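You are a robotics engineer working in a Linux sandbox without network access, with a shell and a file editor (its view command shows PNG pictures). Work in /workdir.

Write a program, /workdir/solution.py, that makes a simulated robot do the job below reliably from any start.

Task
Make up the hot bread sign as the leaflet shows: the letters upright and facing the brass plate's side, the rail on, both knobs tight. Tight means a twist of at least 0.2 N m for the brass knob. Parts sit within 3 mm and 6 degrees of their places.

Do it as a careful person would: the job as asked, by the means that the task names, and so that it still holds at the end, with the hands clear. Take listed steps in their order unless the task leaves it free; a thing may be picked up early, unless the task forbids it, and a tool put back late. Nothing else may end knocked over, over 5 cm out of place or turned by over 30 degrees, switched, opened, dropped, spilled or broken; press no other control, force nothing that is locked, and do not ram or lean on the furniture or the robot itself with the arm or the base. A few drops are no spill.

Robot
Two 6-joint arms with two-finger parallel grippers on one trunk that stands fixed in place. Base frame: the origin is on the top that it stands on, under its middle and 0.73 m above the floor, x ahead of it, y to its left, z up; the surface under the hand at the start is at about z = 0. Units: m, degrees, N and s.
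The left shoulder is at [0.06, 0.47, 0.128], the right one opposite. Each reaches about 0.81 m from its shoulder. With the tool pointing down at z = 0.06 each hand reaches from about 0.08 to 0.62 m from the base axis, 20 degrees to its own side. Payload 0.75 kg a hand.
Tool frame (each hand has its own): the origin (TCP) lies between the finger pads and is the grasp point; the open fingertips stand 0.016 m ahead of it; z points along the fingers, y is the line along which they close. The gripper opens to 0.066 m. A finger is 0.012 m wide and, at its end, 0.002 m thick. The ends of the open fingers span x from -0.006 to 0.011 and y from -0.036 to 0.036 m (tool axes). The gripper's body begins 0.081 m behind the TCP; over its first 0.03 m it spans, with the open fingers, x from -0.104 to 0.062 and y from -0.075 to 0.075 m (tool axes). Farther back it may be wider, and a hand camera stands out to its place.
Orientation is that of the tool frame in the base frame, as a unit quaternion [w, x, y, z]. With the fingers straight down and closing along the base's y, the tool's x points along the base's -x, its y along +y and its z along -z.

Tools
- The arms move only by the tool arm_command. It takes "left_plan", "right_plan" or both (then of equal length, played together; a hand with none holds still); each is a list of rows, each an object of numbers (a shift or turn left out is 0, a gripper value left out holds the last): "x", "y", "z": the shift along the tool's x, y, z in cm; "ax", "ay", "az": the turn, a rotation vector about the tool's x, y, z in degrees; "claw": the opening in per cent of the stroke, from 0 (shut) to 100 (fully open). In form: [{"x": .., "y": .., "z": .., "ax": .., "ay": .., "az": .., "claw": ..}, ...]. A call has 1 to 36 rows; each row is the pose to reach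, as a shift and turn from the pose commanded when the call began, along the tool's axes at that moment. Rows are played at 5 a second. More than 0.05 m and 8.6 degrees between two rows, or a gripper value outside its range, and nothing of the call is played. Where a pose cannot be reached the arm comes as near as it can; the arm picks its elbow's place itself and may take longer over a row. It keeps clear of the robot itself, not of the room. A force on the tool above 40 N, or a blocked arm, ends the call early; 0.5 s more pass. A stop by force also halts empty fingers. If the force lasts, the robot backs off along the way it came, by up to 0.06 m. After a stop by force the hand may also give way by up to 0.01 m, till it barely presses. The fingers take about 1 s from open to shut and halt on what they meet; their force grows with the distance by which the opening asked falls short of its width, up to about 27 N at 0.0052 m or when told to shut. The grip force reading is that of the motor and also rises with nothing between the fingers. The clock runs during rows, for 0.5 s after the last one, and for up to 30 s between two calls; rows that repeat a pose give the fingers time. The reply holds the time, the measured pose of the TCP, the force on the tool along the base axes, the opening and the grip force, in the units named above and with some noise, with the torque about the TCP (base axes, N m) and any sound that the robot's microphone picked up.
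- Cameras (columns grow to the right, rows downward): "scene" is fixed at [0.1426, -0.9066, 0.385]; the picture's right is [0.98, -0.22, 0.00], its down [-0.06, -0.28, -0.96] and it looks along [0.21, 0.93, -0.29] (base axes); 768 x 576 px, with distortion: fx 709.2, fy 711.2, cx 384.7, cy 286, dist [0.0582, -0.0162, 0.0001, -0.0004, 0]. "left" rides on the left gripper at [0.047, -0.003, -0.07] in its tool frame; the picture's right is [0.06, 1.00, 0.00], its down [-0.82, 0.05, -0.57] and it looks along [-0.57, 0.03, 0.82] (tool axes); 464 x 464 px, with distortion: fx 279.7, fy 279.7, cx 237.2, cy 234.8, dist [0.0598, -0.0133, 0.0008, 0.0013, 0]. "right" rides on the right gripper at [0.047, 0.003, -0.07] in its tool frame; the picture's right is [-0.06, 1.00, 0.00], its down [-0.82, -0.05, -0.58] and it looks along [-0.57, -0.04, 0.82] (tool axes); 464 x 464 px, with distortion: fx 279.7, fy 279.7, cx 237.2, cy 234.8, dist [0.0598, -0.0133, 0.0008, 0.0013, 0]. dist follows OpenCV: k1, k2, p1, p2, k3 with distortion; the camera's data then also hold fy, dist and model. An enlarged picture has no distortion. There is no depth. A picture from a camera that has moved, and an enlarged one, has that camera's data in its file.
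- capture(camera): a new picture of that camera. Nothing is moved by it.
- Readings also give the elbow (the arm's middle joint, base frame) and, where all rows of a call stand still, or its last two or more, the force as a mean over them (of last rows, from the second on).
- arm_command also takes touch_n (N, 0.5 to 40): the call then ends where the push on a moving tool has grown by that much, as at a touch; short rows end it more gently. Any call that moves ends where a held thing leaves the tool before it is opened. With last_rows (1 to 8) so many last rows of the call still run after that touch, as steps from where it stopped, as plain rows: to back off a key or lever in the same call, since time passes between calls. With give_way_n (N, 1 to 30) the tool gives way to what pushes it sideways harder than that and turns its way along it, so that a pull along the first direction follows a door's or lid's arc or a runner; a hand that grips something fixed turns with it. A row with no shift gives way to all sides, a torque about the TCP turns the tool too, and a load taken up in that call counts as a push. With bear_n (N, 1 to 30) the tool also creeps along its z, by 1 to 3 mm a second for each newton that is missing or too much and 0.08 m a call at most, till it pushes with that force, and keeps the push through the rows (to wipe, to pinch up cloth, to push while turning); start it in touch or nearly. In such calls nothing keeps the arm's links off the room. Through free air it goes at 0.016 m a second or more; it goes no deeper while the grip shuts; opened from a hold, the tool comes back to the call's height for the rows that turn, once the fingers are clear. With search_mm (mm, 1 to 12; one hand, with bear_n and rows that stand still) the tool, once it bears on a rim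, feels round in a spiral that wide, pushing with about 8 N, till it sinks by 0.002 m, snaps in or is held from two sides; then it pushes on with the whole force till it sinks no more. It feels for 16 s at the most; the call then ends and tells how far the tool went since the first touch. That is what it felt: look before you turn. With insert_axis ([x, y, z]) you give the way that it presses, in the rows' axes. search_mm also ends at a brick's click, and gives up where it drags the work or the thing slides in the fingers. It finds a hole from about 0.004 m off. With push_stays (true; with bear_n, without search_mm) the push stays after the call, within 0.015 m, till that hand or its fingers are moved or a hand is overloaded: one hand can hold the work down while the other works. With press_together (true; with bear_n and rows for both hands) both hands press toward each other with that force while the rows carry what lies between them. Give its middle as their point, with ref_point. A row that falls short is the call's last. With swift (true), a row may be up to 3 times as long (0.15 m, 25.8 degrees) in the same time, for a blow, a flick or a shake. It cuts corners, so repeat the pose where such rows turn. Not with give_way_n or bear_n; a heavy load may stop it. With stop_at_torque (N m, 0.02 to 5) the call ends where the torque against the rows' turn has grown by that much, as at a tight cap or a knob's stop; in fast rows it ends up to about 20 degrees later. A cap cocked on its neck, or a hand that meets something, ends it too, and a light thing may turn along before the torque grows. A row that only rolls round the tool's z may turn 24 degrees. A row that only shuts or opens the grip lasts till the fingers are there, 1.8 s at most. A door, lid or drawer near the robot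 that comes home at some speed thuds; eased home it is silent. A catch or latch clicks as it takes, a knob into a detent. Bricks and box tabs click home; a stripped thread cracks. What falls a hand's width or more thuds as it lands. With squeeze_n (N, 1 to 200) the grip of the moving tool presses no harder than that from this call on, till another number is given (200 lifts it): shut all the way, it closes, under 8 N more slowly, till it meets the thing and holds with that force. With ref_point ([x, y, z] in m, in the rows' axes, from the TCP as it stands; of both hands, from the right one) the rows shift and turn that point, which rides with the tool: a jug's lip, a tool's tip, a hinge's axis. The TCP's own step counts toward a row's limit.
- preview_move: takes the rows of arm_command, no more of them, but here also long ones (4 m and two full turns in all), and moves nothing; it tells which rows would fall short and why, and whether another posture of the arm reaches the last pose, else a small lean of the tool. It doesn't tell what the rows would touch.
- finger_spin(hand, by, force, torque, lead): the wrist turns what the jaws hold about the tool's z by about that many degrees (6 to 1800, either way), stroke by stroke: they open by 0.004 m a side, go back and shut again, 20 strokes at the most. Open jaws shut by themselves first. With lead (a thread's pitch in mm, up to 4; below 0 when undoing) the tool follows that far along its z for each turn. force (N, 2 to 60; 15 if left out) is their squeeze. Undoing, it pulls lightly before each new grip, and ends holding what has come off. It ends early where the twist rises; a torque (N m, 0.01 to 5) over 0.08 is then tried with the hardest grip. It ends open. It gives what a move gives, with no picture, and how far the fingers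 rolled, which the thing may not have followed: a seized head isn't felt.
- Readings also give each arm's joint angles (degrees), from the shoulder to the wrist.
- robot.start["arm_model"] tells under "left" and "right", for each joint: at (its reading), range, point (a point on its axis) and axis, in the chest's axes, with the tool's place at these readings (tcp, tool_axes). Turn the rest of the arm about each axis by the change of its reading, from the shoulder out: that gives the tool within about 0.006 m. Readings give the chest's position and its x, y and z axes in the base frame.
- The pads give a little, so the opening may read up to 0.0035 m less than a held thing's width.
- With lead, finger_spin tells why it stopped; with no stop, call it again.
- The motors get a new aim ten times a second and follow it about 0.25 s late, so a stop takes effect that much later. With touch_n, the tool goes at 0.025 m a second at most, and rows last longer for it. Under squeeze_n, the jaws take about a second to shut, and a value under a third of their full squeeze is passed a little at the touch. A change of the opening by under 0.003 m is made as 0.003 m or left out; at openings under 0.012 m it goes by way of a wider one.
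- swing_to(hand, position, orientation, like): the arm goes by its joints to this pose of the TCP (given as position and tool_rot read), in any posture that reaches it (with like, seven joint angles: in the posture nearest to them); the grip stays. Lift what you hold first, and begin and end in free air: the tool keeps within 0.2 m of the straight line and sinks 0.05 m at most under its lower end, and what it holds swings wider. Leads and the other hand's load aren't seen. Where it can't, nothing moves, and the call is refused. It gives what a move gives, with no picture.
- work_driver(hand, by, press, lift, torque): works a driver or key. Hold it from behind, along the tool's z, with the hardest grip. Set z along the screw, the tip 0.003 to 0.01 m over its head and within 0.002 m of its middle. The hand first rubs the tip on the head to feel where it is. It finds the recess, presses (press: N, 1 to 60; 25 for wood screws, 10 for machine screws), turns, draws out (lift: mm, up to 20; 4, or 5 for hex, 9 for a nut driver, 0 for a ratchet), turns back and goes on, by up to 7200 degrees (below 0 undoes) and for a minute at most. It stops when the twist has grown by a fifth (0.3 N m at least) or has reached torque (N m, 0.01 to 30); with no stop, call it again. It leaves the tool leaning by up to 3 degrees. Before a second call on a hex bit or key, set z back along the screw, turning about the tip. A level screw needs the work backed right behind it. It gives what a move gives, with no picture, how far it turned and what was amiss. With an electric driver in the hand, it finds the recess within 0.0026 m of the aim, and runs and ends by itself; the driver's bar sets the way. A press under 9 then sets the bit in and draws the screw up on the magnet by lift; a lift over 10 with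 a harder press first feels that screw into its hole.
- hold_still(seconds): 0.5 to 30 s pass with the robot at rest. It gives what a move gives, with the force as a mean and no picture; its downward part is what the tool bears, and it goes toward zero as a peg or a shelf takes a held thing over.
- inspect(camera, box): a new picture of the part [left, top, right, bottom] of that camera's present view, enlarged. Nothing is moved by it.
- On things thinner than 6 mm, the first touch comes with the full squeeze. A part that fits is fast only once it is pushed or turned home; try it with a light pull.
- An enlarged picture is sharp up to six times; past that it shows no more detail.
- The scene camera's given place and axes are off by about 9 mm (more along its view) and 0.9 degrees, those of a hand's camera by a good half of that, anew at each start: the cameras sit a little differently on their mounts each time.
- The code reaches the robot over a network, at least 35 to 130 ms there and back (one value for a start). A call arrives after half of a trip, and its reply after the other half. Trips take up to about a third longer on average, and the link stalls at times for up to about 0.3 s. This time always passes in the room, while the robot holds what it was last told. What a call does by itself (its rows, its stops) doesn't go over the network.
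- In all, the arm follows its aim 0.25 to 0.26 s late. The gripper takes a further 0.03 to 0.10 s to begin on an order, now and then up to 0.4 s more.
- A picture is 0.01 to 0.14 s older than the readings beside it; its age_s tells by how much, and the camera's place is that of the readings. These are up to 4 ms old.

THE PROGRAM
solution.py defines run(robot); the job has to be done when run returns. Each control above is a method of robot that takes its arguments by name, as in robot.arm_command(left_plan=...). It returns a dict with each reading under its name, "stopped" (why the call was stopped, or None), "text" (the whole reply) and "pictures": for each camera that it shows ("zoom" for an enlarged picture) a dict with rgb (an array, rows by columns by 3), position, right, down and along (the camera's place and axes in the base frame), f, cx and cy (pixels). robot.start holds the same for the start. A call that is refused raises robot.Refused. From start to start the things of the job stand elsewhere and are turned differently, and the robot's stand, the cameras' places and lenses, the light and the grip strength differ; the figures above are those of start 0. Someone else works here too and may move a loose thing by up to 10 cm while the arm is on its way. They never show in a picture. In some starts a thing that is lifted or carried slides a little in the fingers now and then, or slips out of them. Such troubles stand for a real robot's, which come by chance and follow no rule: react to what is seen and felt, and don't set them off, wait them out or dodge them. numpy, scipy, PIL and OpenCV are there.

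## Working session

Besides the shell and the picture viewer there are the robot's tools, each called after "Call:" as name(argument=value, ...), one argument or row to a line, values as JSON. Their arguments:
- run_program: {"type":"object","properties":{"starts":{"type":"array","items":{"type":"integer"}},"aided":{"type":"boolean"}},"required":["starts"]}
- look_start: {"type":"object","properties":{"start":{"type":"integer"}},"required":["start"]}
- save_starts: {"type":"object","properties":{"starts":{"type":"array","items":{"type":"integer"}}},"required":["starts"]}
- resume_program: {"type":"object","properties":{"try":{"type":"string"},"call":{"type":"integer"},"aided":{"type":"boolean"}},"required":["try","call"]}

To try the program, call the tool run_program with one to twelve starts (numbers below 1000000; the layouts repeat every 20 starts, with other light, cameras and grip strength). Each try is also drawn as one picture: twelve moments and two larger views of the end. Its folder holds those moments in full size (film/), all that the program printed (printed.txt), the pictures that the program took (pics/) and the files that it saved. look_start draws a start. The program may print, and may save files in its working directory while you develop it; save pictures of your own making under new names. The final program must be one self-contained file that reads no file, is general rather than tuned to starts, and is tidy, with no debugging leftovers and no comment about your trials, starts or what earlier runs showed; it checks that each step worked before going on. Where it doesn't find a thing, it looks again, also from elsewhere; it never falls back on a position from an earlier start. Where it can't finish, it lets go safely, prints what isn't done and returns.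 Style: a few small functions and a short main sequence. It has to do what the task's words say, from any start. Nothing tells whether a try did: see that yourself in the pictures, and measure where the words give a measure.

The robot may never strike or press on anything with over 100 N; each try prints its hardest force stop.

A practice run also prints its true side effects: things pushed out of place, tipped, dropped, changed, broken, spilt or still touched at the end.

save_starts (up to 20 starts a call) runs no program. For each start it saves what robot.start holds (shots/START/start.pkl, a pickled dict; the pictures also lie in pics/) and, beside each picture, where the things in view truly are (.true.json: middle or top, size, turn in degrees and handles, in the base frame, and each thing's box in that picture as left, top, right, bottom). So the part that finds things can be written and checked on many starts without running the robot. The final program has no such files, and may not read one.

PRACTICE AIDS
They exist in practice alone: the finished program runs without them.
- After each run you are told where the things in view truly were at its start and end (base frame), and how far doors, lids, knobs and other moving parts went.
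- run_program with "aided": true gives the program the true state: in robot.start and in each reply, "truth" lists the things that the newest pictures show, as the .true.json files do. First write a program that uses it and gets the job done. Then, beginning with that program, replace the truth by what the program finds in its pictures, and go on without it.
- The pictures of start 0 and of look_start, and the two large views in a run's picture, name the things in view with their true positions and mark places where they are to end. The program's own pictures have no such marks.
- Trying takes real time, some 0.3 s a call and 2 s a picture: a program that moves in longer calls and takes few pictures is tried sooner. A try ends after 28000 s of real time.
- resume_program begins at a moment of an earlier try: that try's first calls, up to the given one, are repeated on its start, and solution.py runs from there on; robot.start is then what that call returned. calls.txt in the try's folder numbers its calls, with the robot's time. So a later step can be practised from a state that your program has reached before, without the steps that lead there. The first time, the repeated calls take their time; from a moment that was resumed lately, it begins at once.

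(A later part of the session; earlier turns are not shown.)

View /workdir/pics/m0.png

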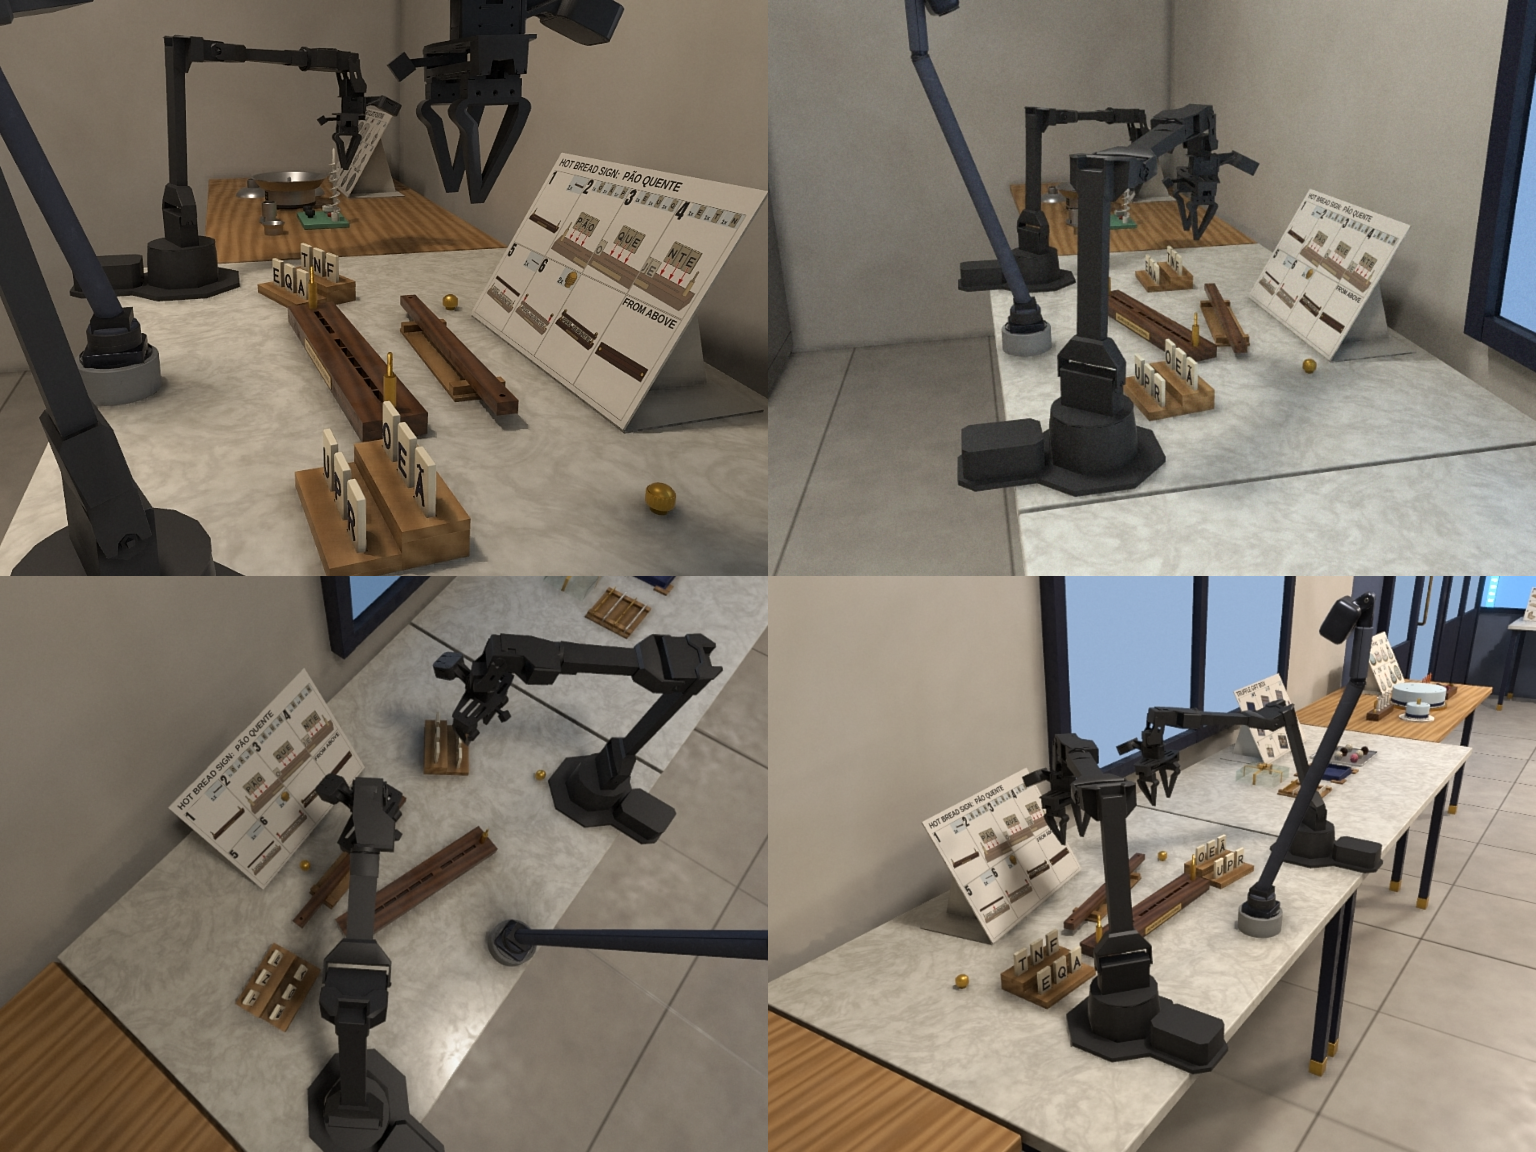

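View /workdir/pics/m8.png

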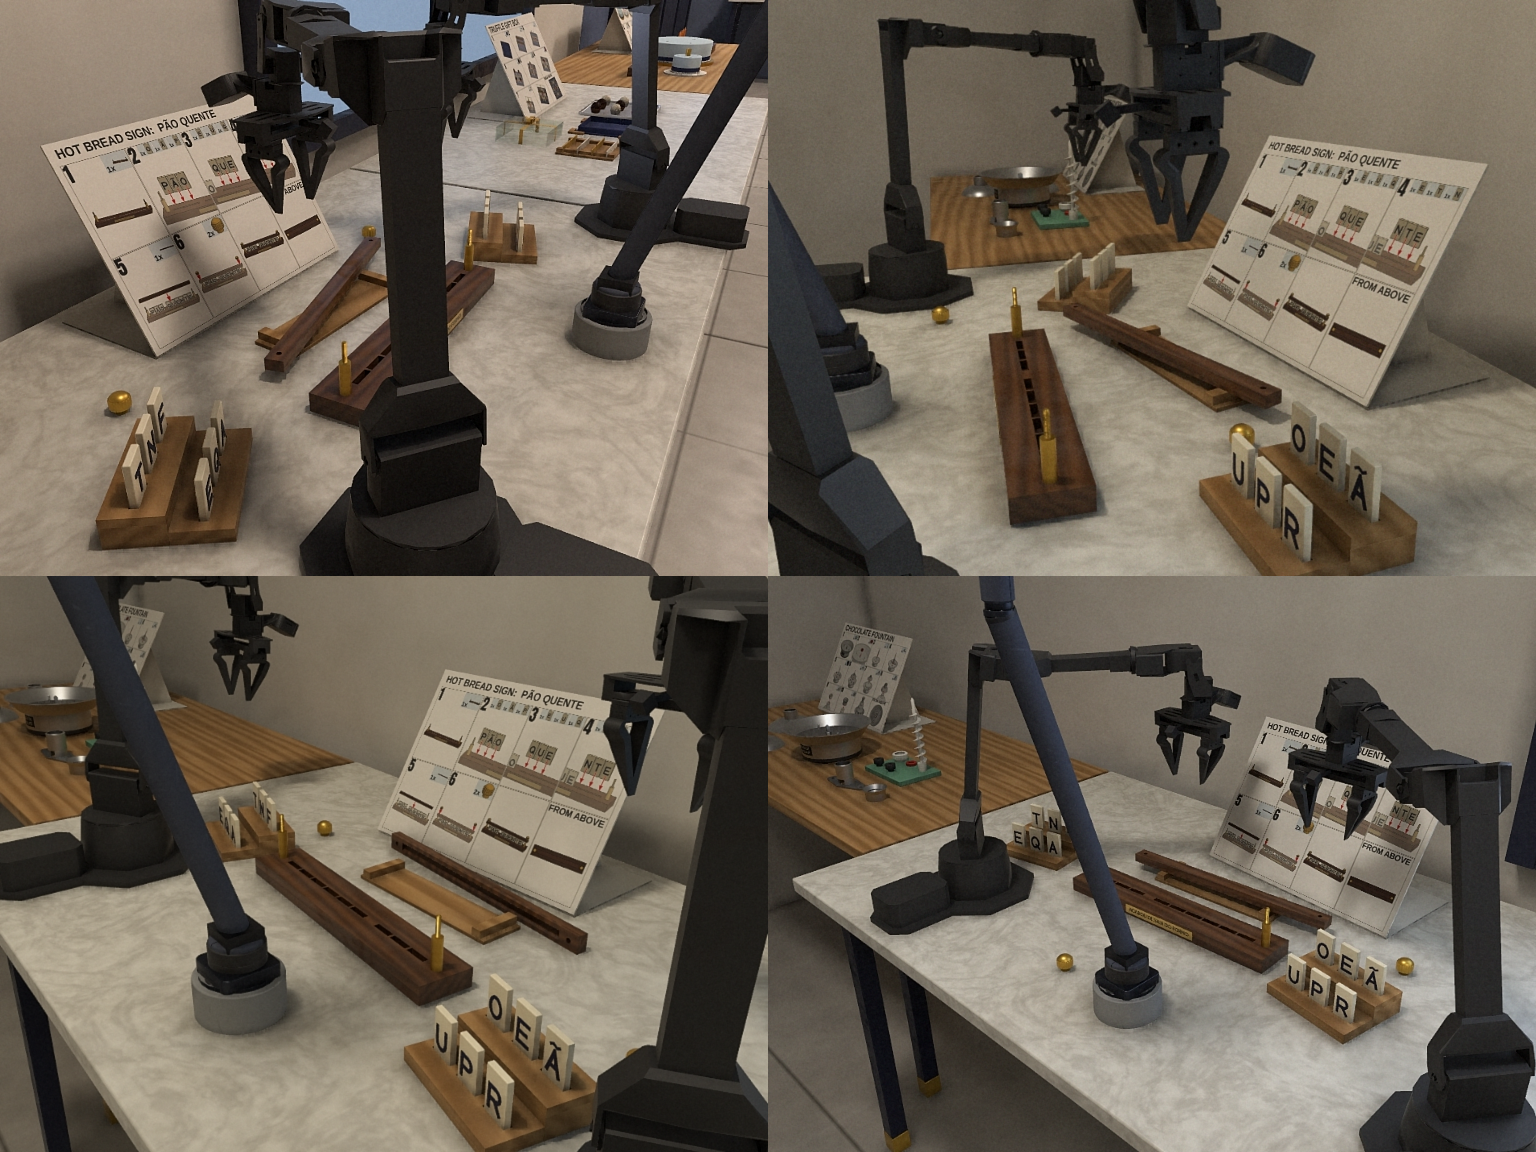

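View /workdir/pics/m12.png

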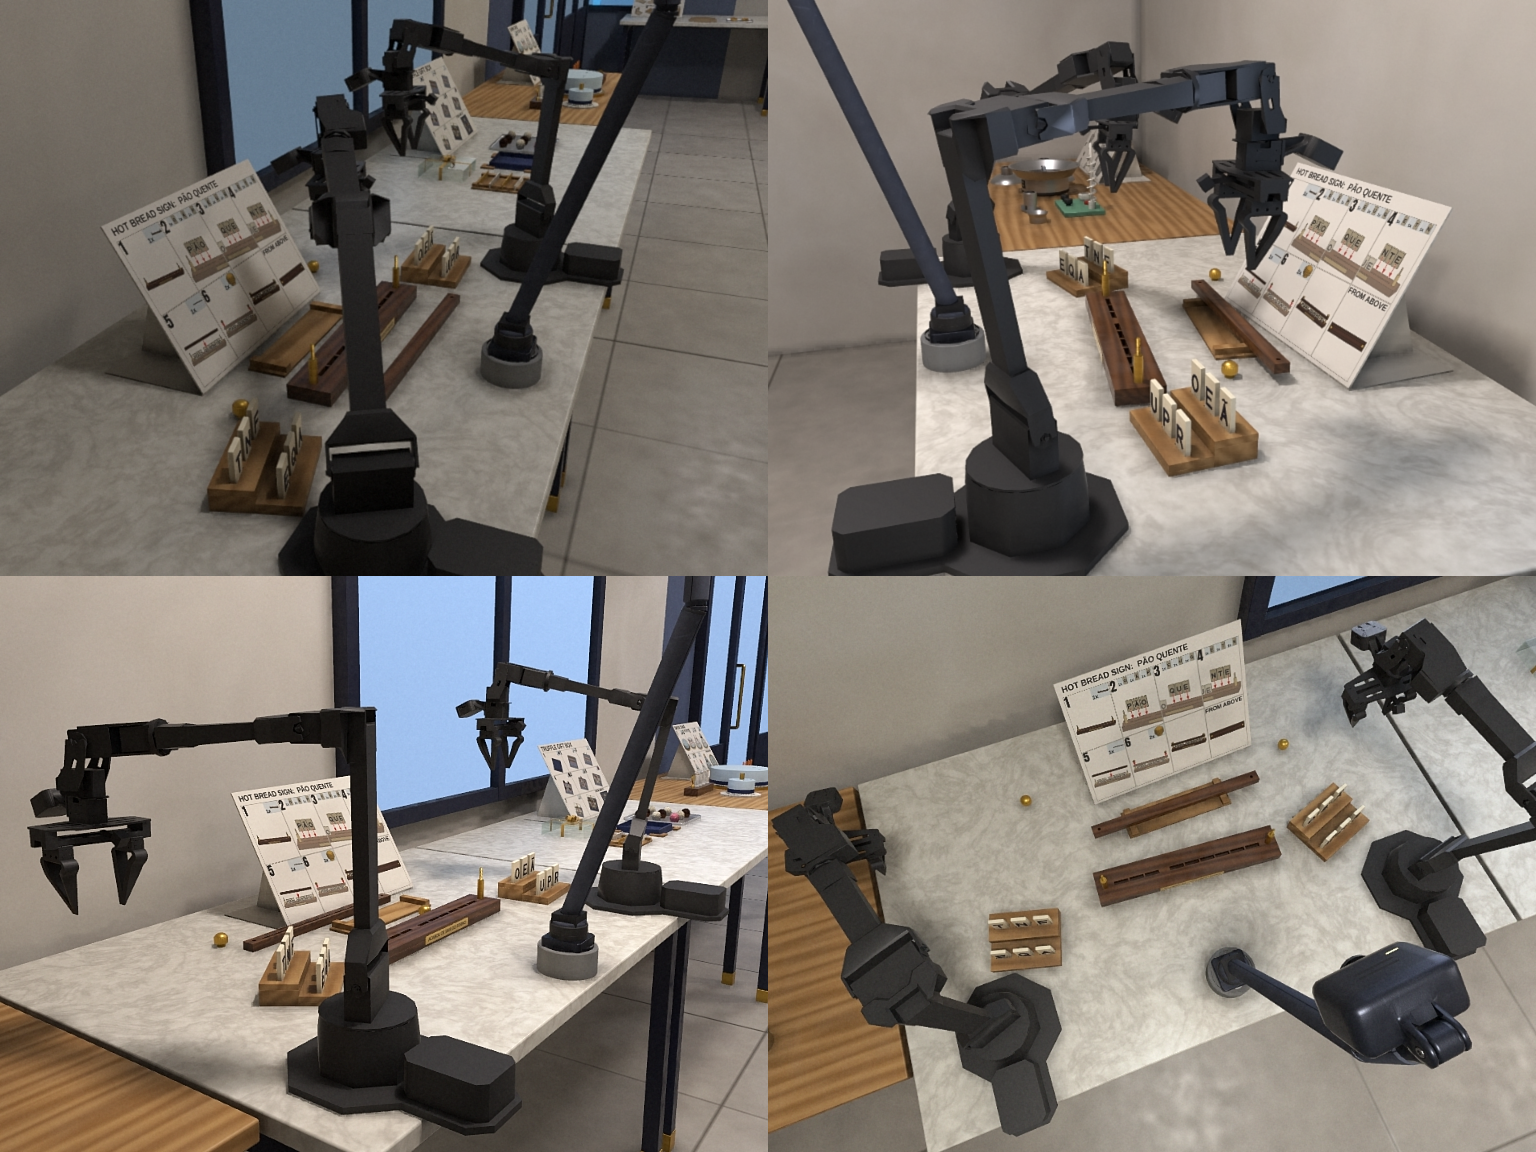

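View /workdir/pics/m16.png

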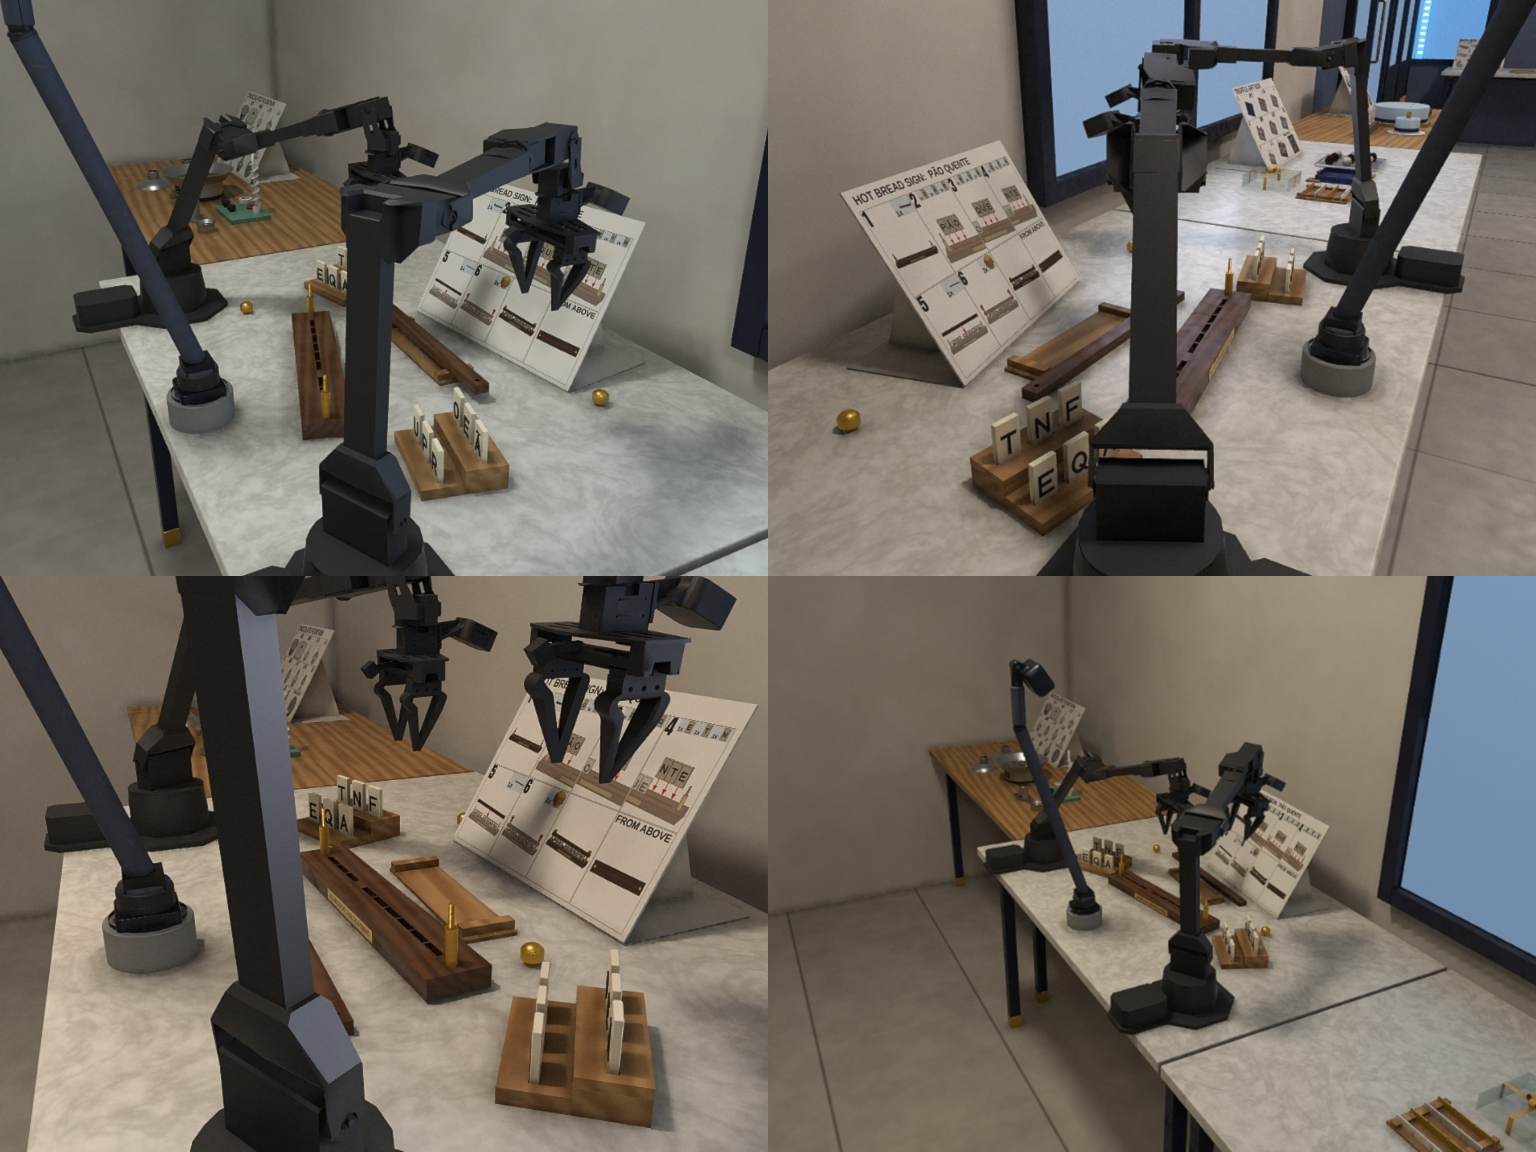

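View /workdir/pics/m4.png

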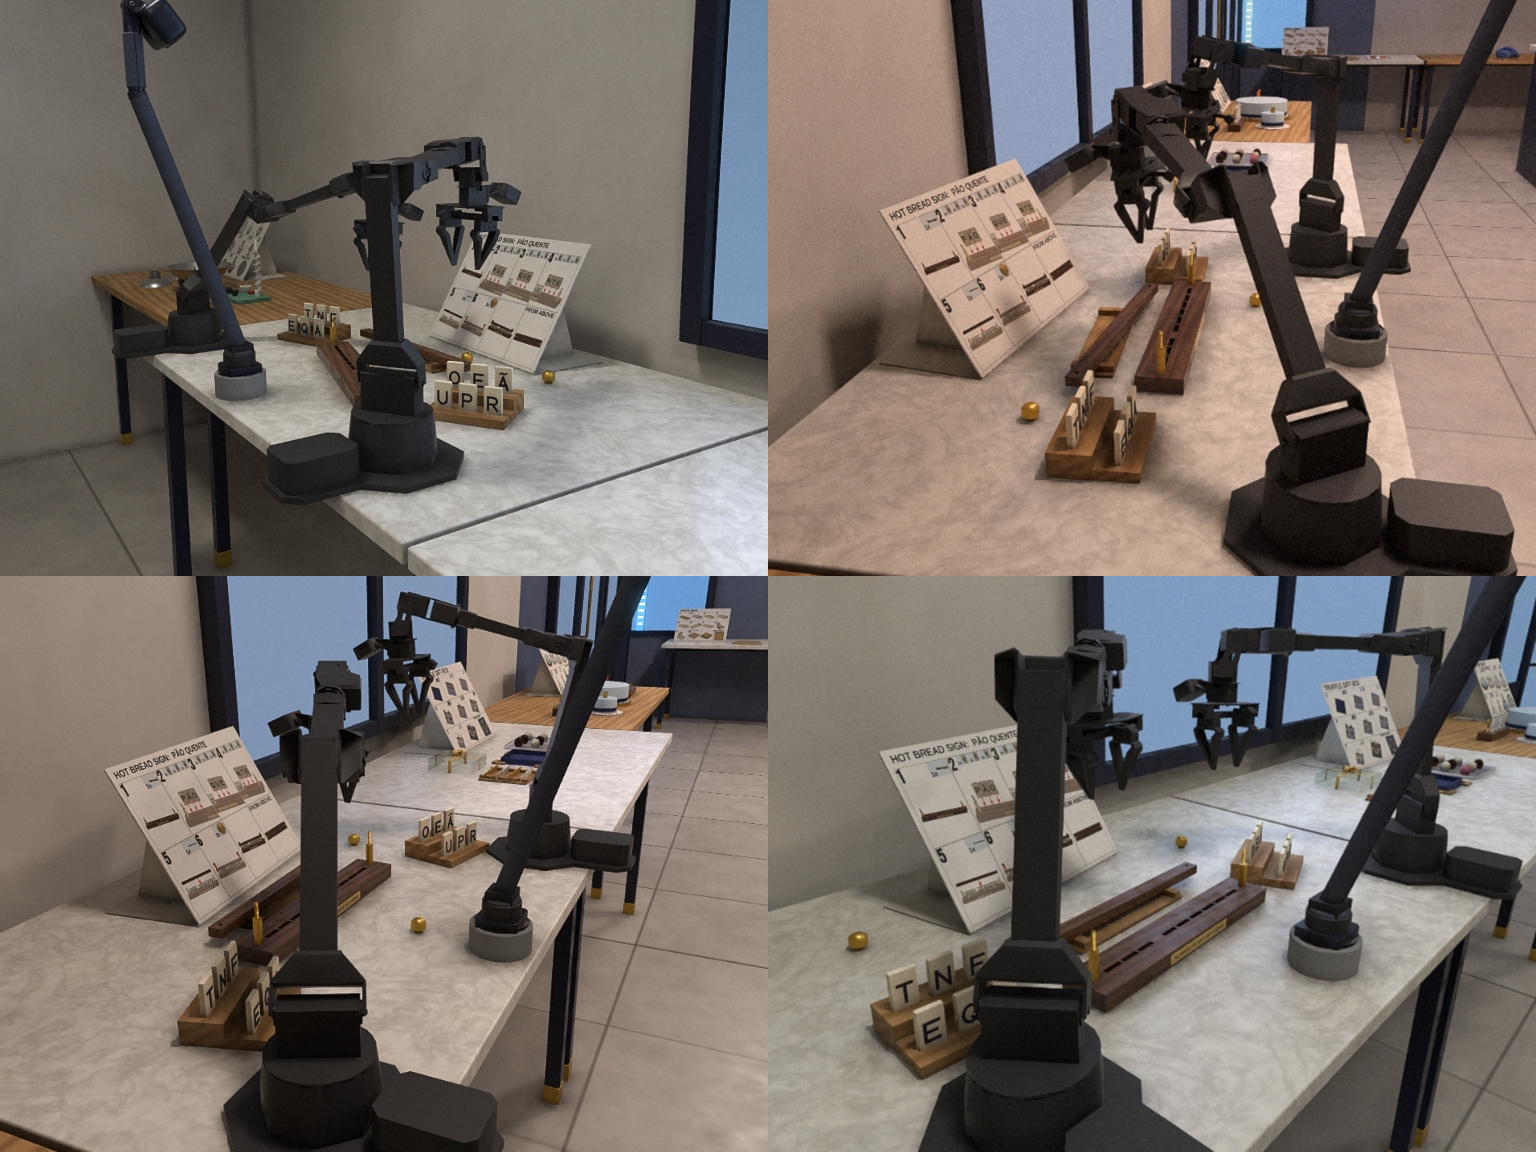

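```bash
cd /workdir; python3 - <<'E'
import json
for s in range(20):
    th={}
    for c in ['scene','left','right']:
        for t in json.load(open(f'shots/{s}/pics/000_{c}.true.json'))['things']:
            th[(t['name'],tuple(t['centre']))]=t
    for k,t in th.items():
        if t['tilt']!=0 or set(t)-{'name','centre','size','yaw','tilt','foot_top_z','box'} or (s in(2,) and t['name'] in('leaflet','rail rest')): print(s,t)
E
cat > solution.py <<'E'
import time, numpy as np, cv2
def save(n,p): cv2.imwrite(n,p['rgb'][:,:,::-1])
def run(robot):
    print([m for m in dir(robot) if not m.startswith('_')])
    t=time.time()
    for n,b in dict(leaf=[470,140,768,438],leaf1=[520,160,670,310],leaf2=[620,180,768,328],leaf3=[480,240,620,380],post=[350,335,440,425],knob=[630,468,690,528],rail=[450,350,530,430],base=[280,290,400,410]).items():
        r=robot.inspect(camera='scene',box=b)
        print(n,r['text'],{k:(v if k!='rgb' else v.shape) for k,v in r['pictures']['zoom'].items()},list(r),time.time()-t)
        save(n+'.png',r['pictures']['zoom'])
    r=robot.arm_command(right_plan=[dict(z=1),dict(z=2),dict(z=3)])
    print(r['text'],list(r),list(r['pictures']),time.time()-t)
    print(r.get('truth'))
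    r=robot.hold_still(seconds=1)
    print(r['text'],list(r),list(r['pictures']),time.time()-t)
    r=robot.capture(camera='right')
    print(r['text'],list(r),list(r['pictures']),time.time()-t)
    print(r.get('truth'))
    r=robot.preview_move(right_plan=[dict(y=30),dict(y=60)])
    print(r)
E
```

```text
2 {'name': 'rail rest', 'centre': [0.417, 0.07, 0.009], 'size': [0.26, 0.07, 0.018], 'yaw': -88.0, 'tilt': 0, 'foot_top_z': [0.0, 0.018], 'box': [417, 116, 477, 150]}
2 {'name': 'leaflet', 'centre': [0.647, 0.063, 0.133], 'size': [0.42, 0.193, 0.265], 'yaw': -86.0, 'tilt': 0, 'foot_top_z': [0.0, 0.265], 'box': [317, 240, 482, 479]}
10 {'name': 'sign rail', 'centre': [0.415, 0.058, 0.013], 'size': [0.416, 0.026, 0.016], 'yaw': -95.0, 'tilt': 90, 'foot_top_z': [0.0, 0.026], 'box': [346, 150, 477, 177]}
14 {'name': 'sign rail', 'centre': [0.509, 0.044, 0.008], 'size': [0.416, 0.026, 0.016], 'yaw': -91.0, 'tilt': 180, 'foot_top_z': [0.0, 0.016], 'box': [395, 164, 476, 189]}
```

Call:
run_program(
  starts=[0],
  aided=true,
)

```text
start 0: the program ran to its end; ended at 4 s after 12 calls; force stops 0; side effects: none; picture: runs/003_start0/film.png
truly, at the start (base frame, m): sign base middle [0.291, 0.0, 0.048], turned -84.0 degrees; letter e tile middle [0.231, 0.373, 0.035], turned -67.0 degrees; letter q tile middle [0.249, 0.33, 0.035], turned -67.0 degrees; letter t tile middle [0.286, 0.396, 0.055], turned -67.0 degrees; letter n tile middle [0.304, 0.354, 0.055], turned -67.0 degrees; letter u tile middle [0.227, -0.301, 0.035], turned -85.0 degrees; letter p tile middle [0.231, -0.347, 0.035], turned -85.0 degrees; letter o tile middle [0.287, -0.296, 0.055], turned -85.0 degrees; letter e tile middle [0.29, -0.342, 0.055], turned -85.0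 degrees; accented letter a tile middle [0.294, -0.388, 0.055], turned -85.0 degrees; sign rail middle [0.438, -0.003, 0.026], turned -89.0 degrees; brass knob middle [0.512, 0.215, 0.013], turned -165.0 degrees; brass knob middle [0.52, -0.387, 0.013], turned -123.0 degrees; letter r tile middle [0.234, -0.393, 0.035], turned -85.0 degrees; letter block middle [0.261, -0.345, 0.018], turned -85.0 degrees; letter f tile middle [0.322, 0.312, 0.055], turned -67.0 degrees
truly, at the end (base frame, m): sign base middle [0.291, 0.0, 0.048], turned -84.0 degrees; letter e tile middle [0.231, 0.373, 0.035], turned -67.0 degrees; letter q tile middle [0.249, 0.33, 0.035], turned -67.0 degrees; letter t tile middle [0.286, 0.396, 0.055], turned -67.0 degrees; letter n tile middle [0.304, 0.354, 0.055], turned -67.0 degrees; letter u tile middle [0.227, -0.301, 0.035], turned -85.0 degrees; letter p tile middle [0.231, -0.347, 0.035], turned -85.0 degrees; letter o tile middle [0.287, -0.296, 0.055], turned -85.0 degrees; letter e tile middle [0.29, -0.342, 0.055], turned -85.0 degrees; accented letter a tile middle [0.294, -0.388, 0.055], turned -85.0 degrees; sign rail middle [0.438, -0.003, 0.026], turned -89.0 degrees; brass knob middle [0.512, 0.215, 0.013], turned -165.0 degrees; brass knob middle [0.52, -0.387, 0.013], turned -123.0 degrees; letter r tile middle [0.234, -0.393, 0.035], turned -85.0 degrees; letter block middle [0.261, -0.345, 0.018], turned -85.0 degrees; letter f tile middle [0.322, 0.312, 0.055], turned -67.0 degrees
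: 'row 2 (row 2: joint 5 at its end (1 is at the shoulder); short by 0.292 m and 0.0 degrees; no clear posture reaches the last pose from here)', 'truth': [{'name': 'sign base', 'centre': [0.291, 0.0, 0.048], 'size': [0.424, 0.076, 0.096], 'yaw': -84.0, 'tilt': 0, 'foot_top_z': [0.0, 0.097]}, {'name': 'letter e tile', 'centre': [0.231, 0.373, 0.035], 'size': [0.032, 0.009, 0.058], 'yaw': -67.0, 'tilt': 0, 'foot_top_z': [0.006, 0.064]}, {'name': 'letter q tile', 'centre': [0.249, 0.33, 0.035], 'size': [0.032, 0.009, 0.058], 'yaw': -67.0, 'tilt': 0, 'foot_top_z': [0.006, 0.064]}, {'name': 'letter t tile', 'centre': [0.286, 0.396, 0.055], 'size': [0.032, 0.009, 0.058], 'yaw': -67.0, 'tilt': 0, 'foot_top_z': [0.026, 0.084]}, {'name': 'letter n tile', 'centre': [0.304, 0.354, 0.055], 'size': [0.032, 0.009, 0.058], 'yaw': -67.0, 'tilt': 0, 'foot_top_z': [0.026, 0.084]}, {'name': 'letter u tile', 'centre': [0.227, -0.301, 0.035], 'size': [0.032, 0.009, 0.058], 'yaw': -85.0, 'tilt': 0, 'foot_top_z': [0.006, 0.064]}, {'name': 'letter p tile', 'centre': [0.231, -0.347, 0.035], 'size': [0.032, 0.009, 0.058], 'yaw': -85.0, 'tilt': 0, 'foot_top_z': [0.006, 0.064]}, {'name': 'letter o tile', 'centre': [0.287, -0.296, 0.055], 'size': [0.032, 0.009, 0.058], 'yaw': -85.0, 'tilt': 0, 'foot_top_z': [0.026, 0.084]}, {'name': 'letter e tile', 'centre': [0.29, -0.342, 0.055], 'size': [0.032, 0.009, 0.058], 'yaw': -85.0, 'tilt': 0, 'foot_top_z': [0.026, 0.084]}, {'name': 'accented letter a tile', 'centre': [0.294, -0.388, 0.055], 'size': [0.032, 0.009, 0.058], 'yaw': -85.0, 'tilt': 0, 'foot_top_z': [0.026, 0.084]}, {'name': 'sign rail', 'centre': [0.438, -0.003, 0.026], 'size': [0.416, 0.026, 0.016], 'yaw': -89.0, 'tilt': 0, 'foot_top_z': [0.018, 0.034]}, {'name': 'brass knob', 'centre': [0.512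, 0.215, 0.013], 'size': [0.026, 0.026, 0.026], 'yaw': -165.0, 'tilt': 0, 'foot_top_z': [0.0, 0.026]}, {'name': 'brass knob', 'centre': [0.52, -0.387, 0.013], 'size': [0.026, 0.026, 0.026], 'yaw': -123.0, 'tilt': 0, 'foot_top_z': [0.0, 0.026]}, {'name': 'letter r tile', 'centre': [0.234, -0.393, 0.035], 'size': [0.032, 0.009, 0.058], 'yaw': -85.0, 'tilt': 0, 'foot_top_z': [0.006, 0.064]}, {'name': 'letter block', 'centre': [0.261, -0.345, 0.018], 'size': [0.148, 0.12, 0.036], 'yaw': -85.0, 'tilt': 0, 'foot_top_z': [0.0, 0.036]}, {'name': 'letter f tile', 'centre': [0.322, 0.312, 0.055], 'size': [0.032, 0.009, 0.058], 'yaw': -67.0, 'tilt': 0, 'foot_top_z': [0.026, 0.084]}], 'pictures': {}}
```

```bash
cd /workdir; ls runs/003_start0 runs/003_start0/*/; cut -c1-600 runs/003_start0/printed.txt | head -70; cat runs/003_start0/calls.txt
```

```text
runs/003_start0:
base.png
calls.txt
film
film.png
knob.png
leaf.png
leaf1.png
leaf2.png
leaf3.png
pics
post.png
printed.txt
rail.png
solution.py

runs/003_start0/film/:
00_0s.png
01_0s.png
02_0s.png
03_0s.png
04_0s.png
05_0s.png
06_4s.png
07_4s.png
08_4s.png
09_4s.png
10_4s.png
11_4s.png

runs/003_start0/pics/:
000_left.json
000_left.png
000_right.json
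000_right.png
000_scene.json
000_scene.png
001_zoom.json
001_zoom.png
002_zoom.json
002_zoom.png
003_zoom.json
003_zoom.png
004_zoom.json
004_zoom.png
005_zoom.json
005_zoom.png
006_zoom.json
006_zoom.png
007_zoom.json
007_zoom.png
008_zoom.json
008_zoom.png
011_right.json
011_right.png
['Refused', 'start']
leaf 1.95 times; it has an f, cx and cy of its own {'position': array([ 0.1426, -0.9066,  0.385 ]), 'right': array([ 0.976 , -0.2176,  0.    ]), 'down': array([-0.0633, -0.2841, -0.9567]), 'along': array([ 0.2082,  0.9338, -0.2911]), 'f': 1379.4, 'cx': 19.8, 'cy': 282.1, 'age_s': 0.091, 'rgb': (576, 768, 3)} ['stopped', 'text', '1.95 times; it has an f, cx and cy of its own', 'truth', 'pictures'] 0.721876859664917
leaf1 3.86 times; it has an f, cx and cy of its own {'position': array([ 0.1426, -0.9066,  0.385 ]), 'right': array([ 0.976 , -0.2176,  0.    ]), 'down': array([-0.0633, -0.2841, -0.9567]), 'along': array([ 0.2082,  0.9338, -0.2911]), 'f': 2741.0, 'cx': -423.5, 'cy': 483.6, 'age_s': 0.087, 'rgb': (576, 768, 3)} ['stopped', 'text', '3.86 times; it has an f, cx and cy of its own', 'truth', 'pictures'] 1.2455494403839111
leaf2 3.93 times; it has an f, cx and cy of its own {'position': array([ 0.1426, -0.9066,  0.385 ]), 'right': array([ 0.976 , -0.2176,  0.    ]), 'down': array([-0.0633, -0.2841, -0.9567]), 'along': array([ 0.2082,  0.9338, -0.2911]), 'f': 2787.5, 'cx': -743.8, 'cy': 412.5, 'age_s': 0.093, 'rgb': (576, 768, 3)} ['stopped', 'text', '3.93 times; it has an f, cx and cy of its own', 'truth', 'pictures'] 1.7529442310333252
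leaf3 4.13 times; it has an f, cx and cy of its own {'position': array([ 0.1426, -0.9066,  0.385 ]), 'right': array([ 0.976 , -0.2176,  0.    ]), 'down': array([-0.0633, -0.2841, -0.9567]), 'along': array([ 0.2082,  0.9338, -0.2911]), 'f': 2930.1, 'cx': -295.9, 'cy': 189.3, 'age_s': 0.1, 'rgb': (576, 768, 3)} ['stopped', 'text', '4.13 times; it has an f, cx and cy of its own', 'truth', 'pictures'] 2.252246379852295
post 6.44 times; it has an f, cx and cy of its own {'position': array([ 0.1426, -0.9066,  0.385 ]), 'right': array([ 0.976 , -0.2176,  0.    ]), 'down': array([-0.0633, -0.2841, -0.9567]), 'along': array([ 0.2082,  0.9338, -0.2911]), 'f': 4564.3, 'cx': 317.7, 'cy': -314.2, 'age_s': 0.106, 'rgb': (576, 768, 3)} ['stopped', 'text', '6.44 times; it has an f, cx and cy of its own', 'truth', 'pictures'] 2.7962920665740967
knob 9.73 times; it has an f, cx and cy of its own {'position': array([ 0.1426, -0.9066,  0.385 ]), 'right': array([ 0.976 , -0.2176,  0.    ]), 'down': array([-0.0633, -0.2841, -0.9567]), 'along': array([ 0.2082,  0.9338, -0.2911]), 'f': 6899.0, 'cx': -2261.1, 'cy': -1742.9, 'age_s': 0.112, 'rgb': (576, 768, 3)} ['stopped', 'text', '9.73 times; it has an f, cx and cy of its own', 'truth', 'pictures'] 3.352144479751587
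rail 7.24 times; it has an f, cx and cy of its own {'position': array([ 0.1426, -0.9066,  0.385 ]), 'right': array([ 0.976 , -0.2176,  0.    ]), 'down': array([-0.0633, -0.2841, -0.9567]), 'along': array([ 0.2082,  0.9338, -0.2911]), 'f': 5134.3, 'cx': -376.6, 'cy': -460.7, 'age_s': 0.108, 'rgb': (576, 768, 3)} ['stopped', 'text', '7.24 times; it has an f, cx and cy of its own', 'truth', 'pictures'] 3.911529779434204
base 4.82 times; it has an f, cx and cy of its own {'position': array([ 0.1426, -0.9066,  0.385 ]), 'right': array([ 0.976 , -0.2176,  0.    ]), 'down': array([-0.0633, -0.2841, -0.9567]), 'along': array([ 0.2082,  0.9338, -0.2911]), 'f': 3421.8, 'cx': 599.3, 'cy': -19.5, 'age_s': 0.114, 'rgb': (576, 768, 3)} ['stopped', 'text', '4.82 times; it has an f, cx and cy of its own', 'truth', 'pictures'] 4.461416006088257
t: 2.3
left_position: [0.3976, 0.607, 0.2105]
left_tool_rot: [-0.017, 0.0, 1.0, -0.007]
left_force: [4.2, 1.7, 3.3]
left_wrist_torque: [-0.01, 0.23, 0.0]
left_width: 0.0661
left_grasp_force: 0.1
left_joint angles: [-22.1, 2.4, 0.0, 90.5, 0.0, 89.3, -22.0]
left_elbow: [0.1267, 0.4969, 0.425]
right_position: [0.3332, -0.3654, 0.2785]
right_tool_rot: [-0.014, 0.0, 1.0, -0.005]
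right_force: [13.9, 6.8, 9.1]
right_wrist_torque: [-0.22, 0.34, -0.05]
right_width: 0.0661
right_grasp_force: 0.2
right_joint angles: [20.9, -10.9, 0.0, 92.4, 0.2, 100.2, 20.8]
right_elbow: [0.062, -0.4692, 0.4341]
right joints allow a turn about the tool's z of: [150.0, -190.0]
chest position: [-0.0001, 0.0001, 0.128]
chest axes: [[1.0, 0.0, 0.0], [0.0, 1.0, 0.0], [0.0, 0.0, 1.0]] ['stopped', 'text', 't', 'left_position', 'left_tool_rot', 'left_force', 'left_wrist_torque', 'left_width', 'left_grasp_force', 'left_joint angles', 'left_elbow', 'right_position', 'right_tool_rot', 'right_force', 'right_wrist_torque', 'right_width', 'right_grasp_force', 'right_joint angles', 'right_elbow', "right joints allow a turn about the tool's z of", 'chest position', 'chest axes', 'truth', 'pictures'] [] 5.191977024078369
[{'name': 'sign base', 'centre': [0.291, 0.0, 0.048], 'size': [0.424, 0.076, 0.096], 'yaw': -84.0, 'tilt': 0, 'foot_top_z': [0.0, 0.097]}, {'name': 'letter e tile', 'centre': [0.231, 0.373, 0.035], 'size': [0.032, 0.009, 0.058], 'yaw': -67.0, 'tilt': 0, 'foot_top_z': [0.006, 0.064]}, {'name': 'letter q tile', 'centre': [0.249, 0.33, 0.035], 'size': [0.032, 0.009, 0.058], 'yaw': -67.0, 'tilt': 0, 'foot_top_z': [0.006, 0.064]}, {'name': 'letter t tile', 'centre': [0.286, 0.396, 0.055], 'size': [0.032, 0.009, 0.058], 'yaw': -67.0, 'tilt': 0, 'foot_top_z': [0.026, 0.084]}, {'name': 'letter n tile'
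t: 3.9
left_position: [0.3976, 0.607, 0.2105]
left_tool_rot: [-0.017, 0.0, 1.0, -0.007]
left_force: [3.6, 0.5, 3.6]
left_mean force: [3.56, 1.08, 3.27]
left_wrist_torque: [0.0, 0.24, -0.02]
left_width: 0.0661
left_grasp_force: 0.0
left_joint angles: [-22.1, 2.4, 0.0, 90.5, 0.0, 89.3, -22.0]
left_elbow: [0.1267, 0.4969, 0.425]
right_position: [0.3331, -0.3653, 0.2777]
right_tool_rot: [-0.014, 0.0, 1.0, -0.005]
right_force: [14.1, 5.7, 10.2]
right_mean force: [14.44, 6.11, 9.68]
right_wrist_torque: [-0.25, 0.36, -0.05]
right_width: 0.0661
right_grasp_force: 0.0
right_joint angles: [20.9, -11.0, 0.0, 92.6, 0.2, 100.0, 20.8]
right_elbow: [0.061, -0.469, 0.434]
chest position: [-0.0001, 0.0001, 0.128]
chest axes: [[1.0, 0.0, 0.0], [0.0, 1.0, 0.0], [0.0, 0.0, 1.0]] ['stopped', 'text', 't', 'left_position', 'left_tool_rot', 'left_force', 'left_mean force', 'left_wrist_torque', 'left_width', 'left_grasp_force', 'left_joint angles', 'left_elbow', 'right_position', 'right_tool_rot', 'right_force', 'right_mean force', 'right_wrist_torque', 'right_width', 'right_grasp_force', 'right_joint angles', 'right_elbow', 'chest position', 'chest axes', 'truth', 'pictures'] [] 5.983201503753662
taken ['stopped', 'text', 'taken', 'truth', 'pictures'] ['right'] 6.401337385177612
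[{'name': 'sign base', 'centre': [0.291, 0.0, 0.048], 'size': [0.424, 0.076, 0.096], 'yaw': -84.0, 'tilt': 0, 'foot_top_z': [0.0, 0.097]}, {'name': 'letter e tile', 'centre': [0.231, 0.373, 0.035], 'size': [0.032, 0.009, 0.058], 'yaw': -67.0, 'tilt': 0, 'foot_top_z': [0.006, 0.064]}, {'name': 'letter q tile', 'centre': [0.249, 0.33, 0.035], 'size': [0.032, 0.009, 0.058], 'yaw': -67.0, 'tilt': 0, 'foot_top_z': [0.006, 0.064]}, {'name': 'letter t tile', 'centre': [0.286, 0.396, 0.055], 'size': [0.032, 0.009, 0.058], 'yaw': -67.0, 'tilt': 0, 'foot_top_z': [0.026, 0.084]}, {'name': 'letter n tile'
{'stopped': None, 'text': 'right hand would fall short: row 2 (row 2: joint 5 at its end (1 is at the shoulder); short by 0.292 m and 0.0 degrees; no clear posture reaches the last pose from here)', 'right hand would fall short': 'row 2 (row 2: joint 5 at its end (1 is at the shoulder); short by 0.292 m and 0.0 degrees; no clear posture reaches the last pose from here)', 'truth': [{'name': 'sign base', 'centre': [0.291, 0.0, 0.048], 'size': [0.424, 0.076, 0.096], 'yaw': -84.0, 'tilt': 0, 'foot_top_z': [0.0, 0.097]}, {'name': 'letter e tile', 'centre': [0.231, 0.373, 0.035], 'size': [0.032, 0.0
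1 0.1 s inspect
2 0.2 s inspect
3 0.4 s inspect
4 0.5 s inspect
5 0.6 s inspect
6 0.8 s inspect
7 0.9 s inspect
8 1.1 s inspect
9 2.3 s arm_command
10 3.9 s hold_still
11 4.0 s capture
12 4.2 s preview_move
```

```bash
cd /workdir; cat > mont.py <<'E'
import sys,cv2,numpy as np
def mont(files,out,cols,scale=1.0,label=True):
    ims=[cv2.imread(f) if isinstance(f,str) else f for f in files]
    h=max(i.shape[0] for i in ims); w=max(i.shape[1] for i in ims)
    rows=(len(ims)+cols-1)//cols
    M=np.zeros((rows*h,cols*w,3),np.uint8)
    for k,i in enumerate(ims):
        r,c=divmod(k,cols); M[r*h:r*h+i.shape[0],c*w:c*w+i.shape[1]]=i
        if label and isinstance(files[k],str): cv2.putText(M,files[k].split('/')[-1][:-4],(c*w+4,r*h+int(14/scale)),0,0.45/scale,(0,255,255),1+(scale<0.7))
    if scale!=1: M=cv2.resize(M,None,fx=scale,fy=scale,interpolation=cv2.INTER_AREA if scale<1 else cv2.INTER_CUBIC)
    cv2.imwrite(out,M)
if __name__=='__main__':
    mont(sys.argv[3:],'/workdir/pics/m.png',int(sys.argv[1]),float(sys.argv[2]))
E
d=runs/003_start0; python3 mont.py 2 1 $d/leaf1.png $d/leaf2.png $d/leaf3.png $d/post.png; cp pics/m.png pics/ma.png;  python3 mont.py 3 0.66 $d/knob.png $d/rail.png $d/base.png
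```

```text
(no output)
```

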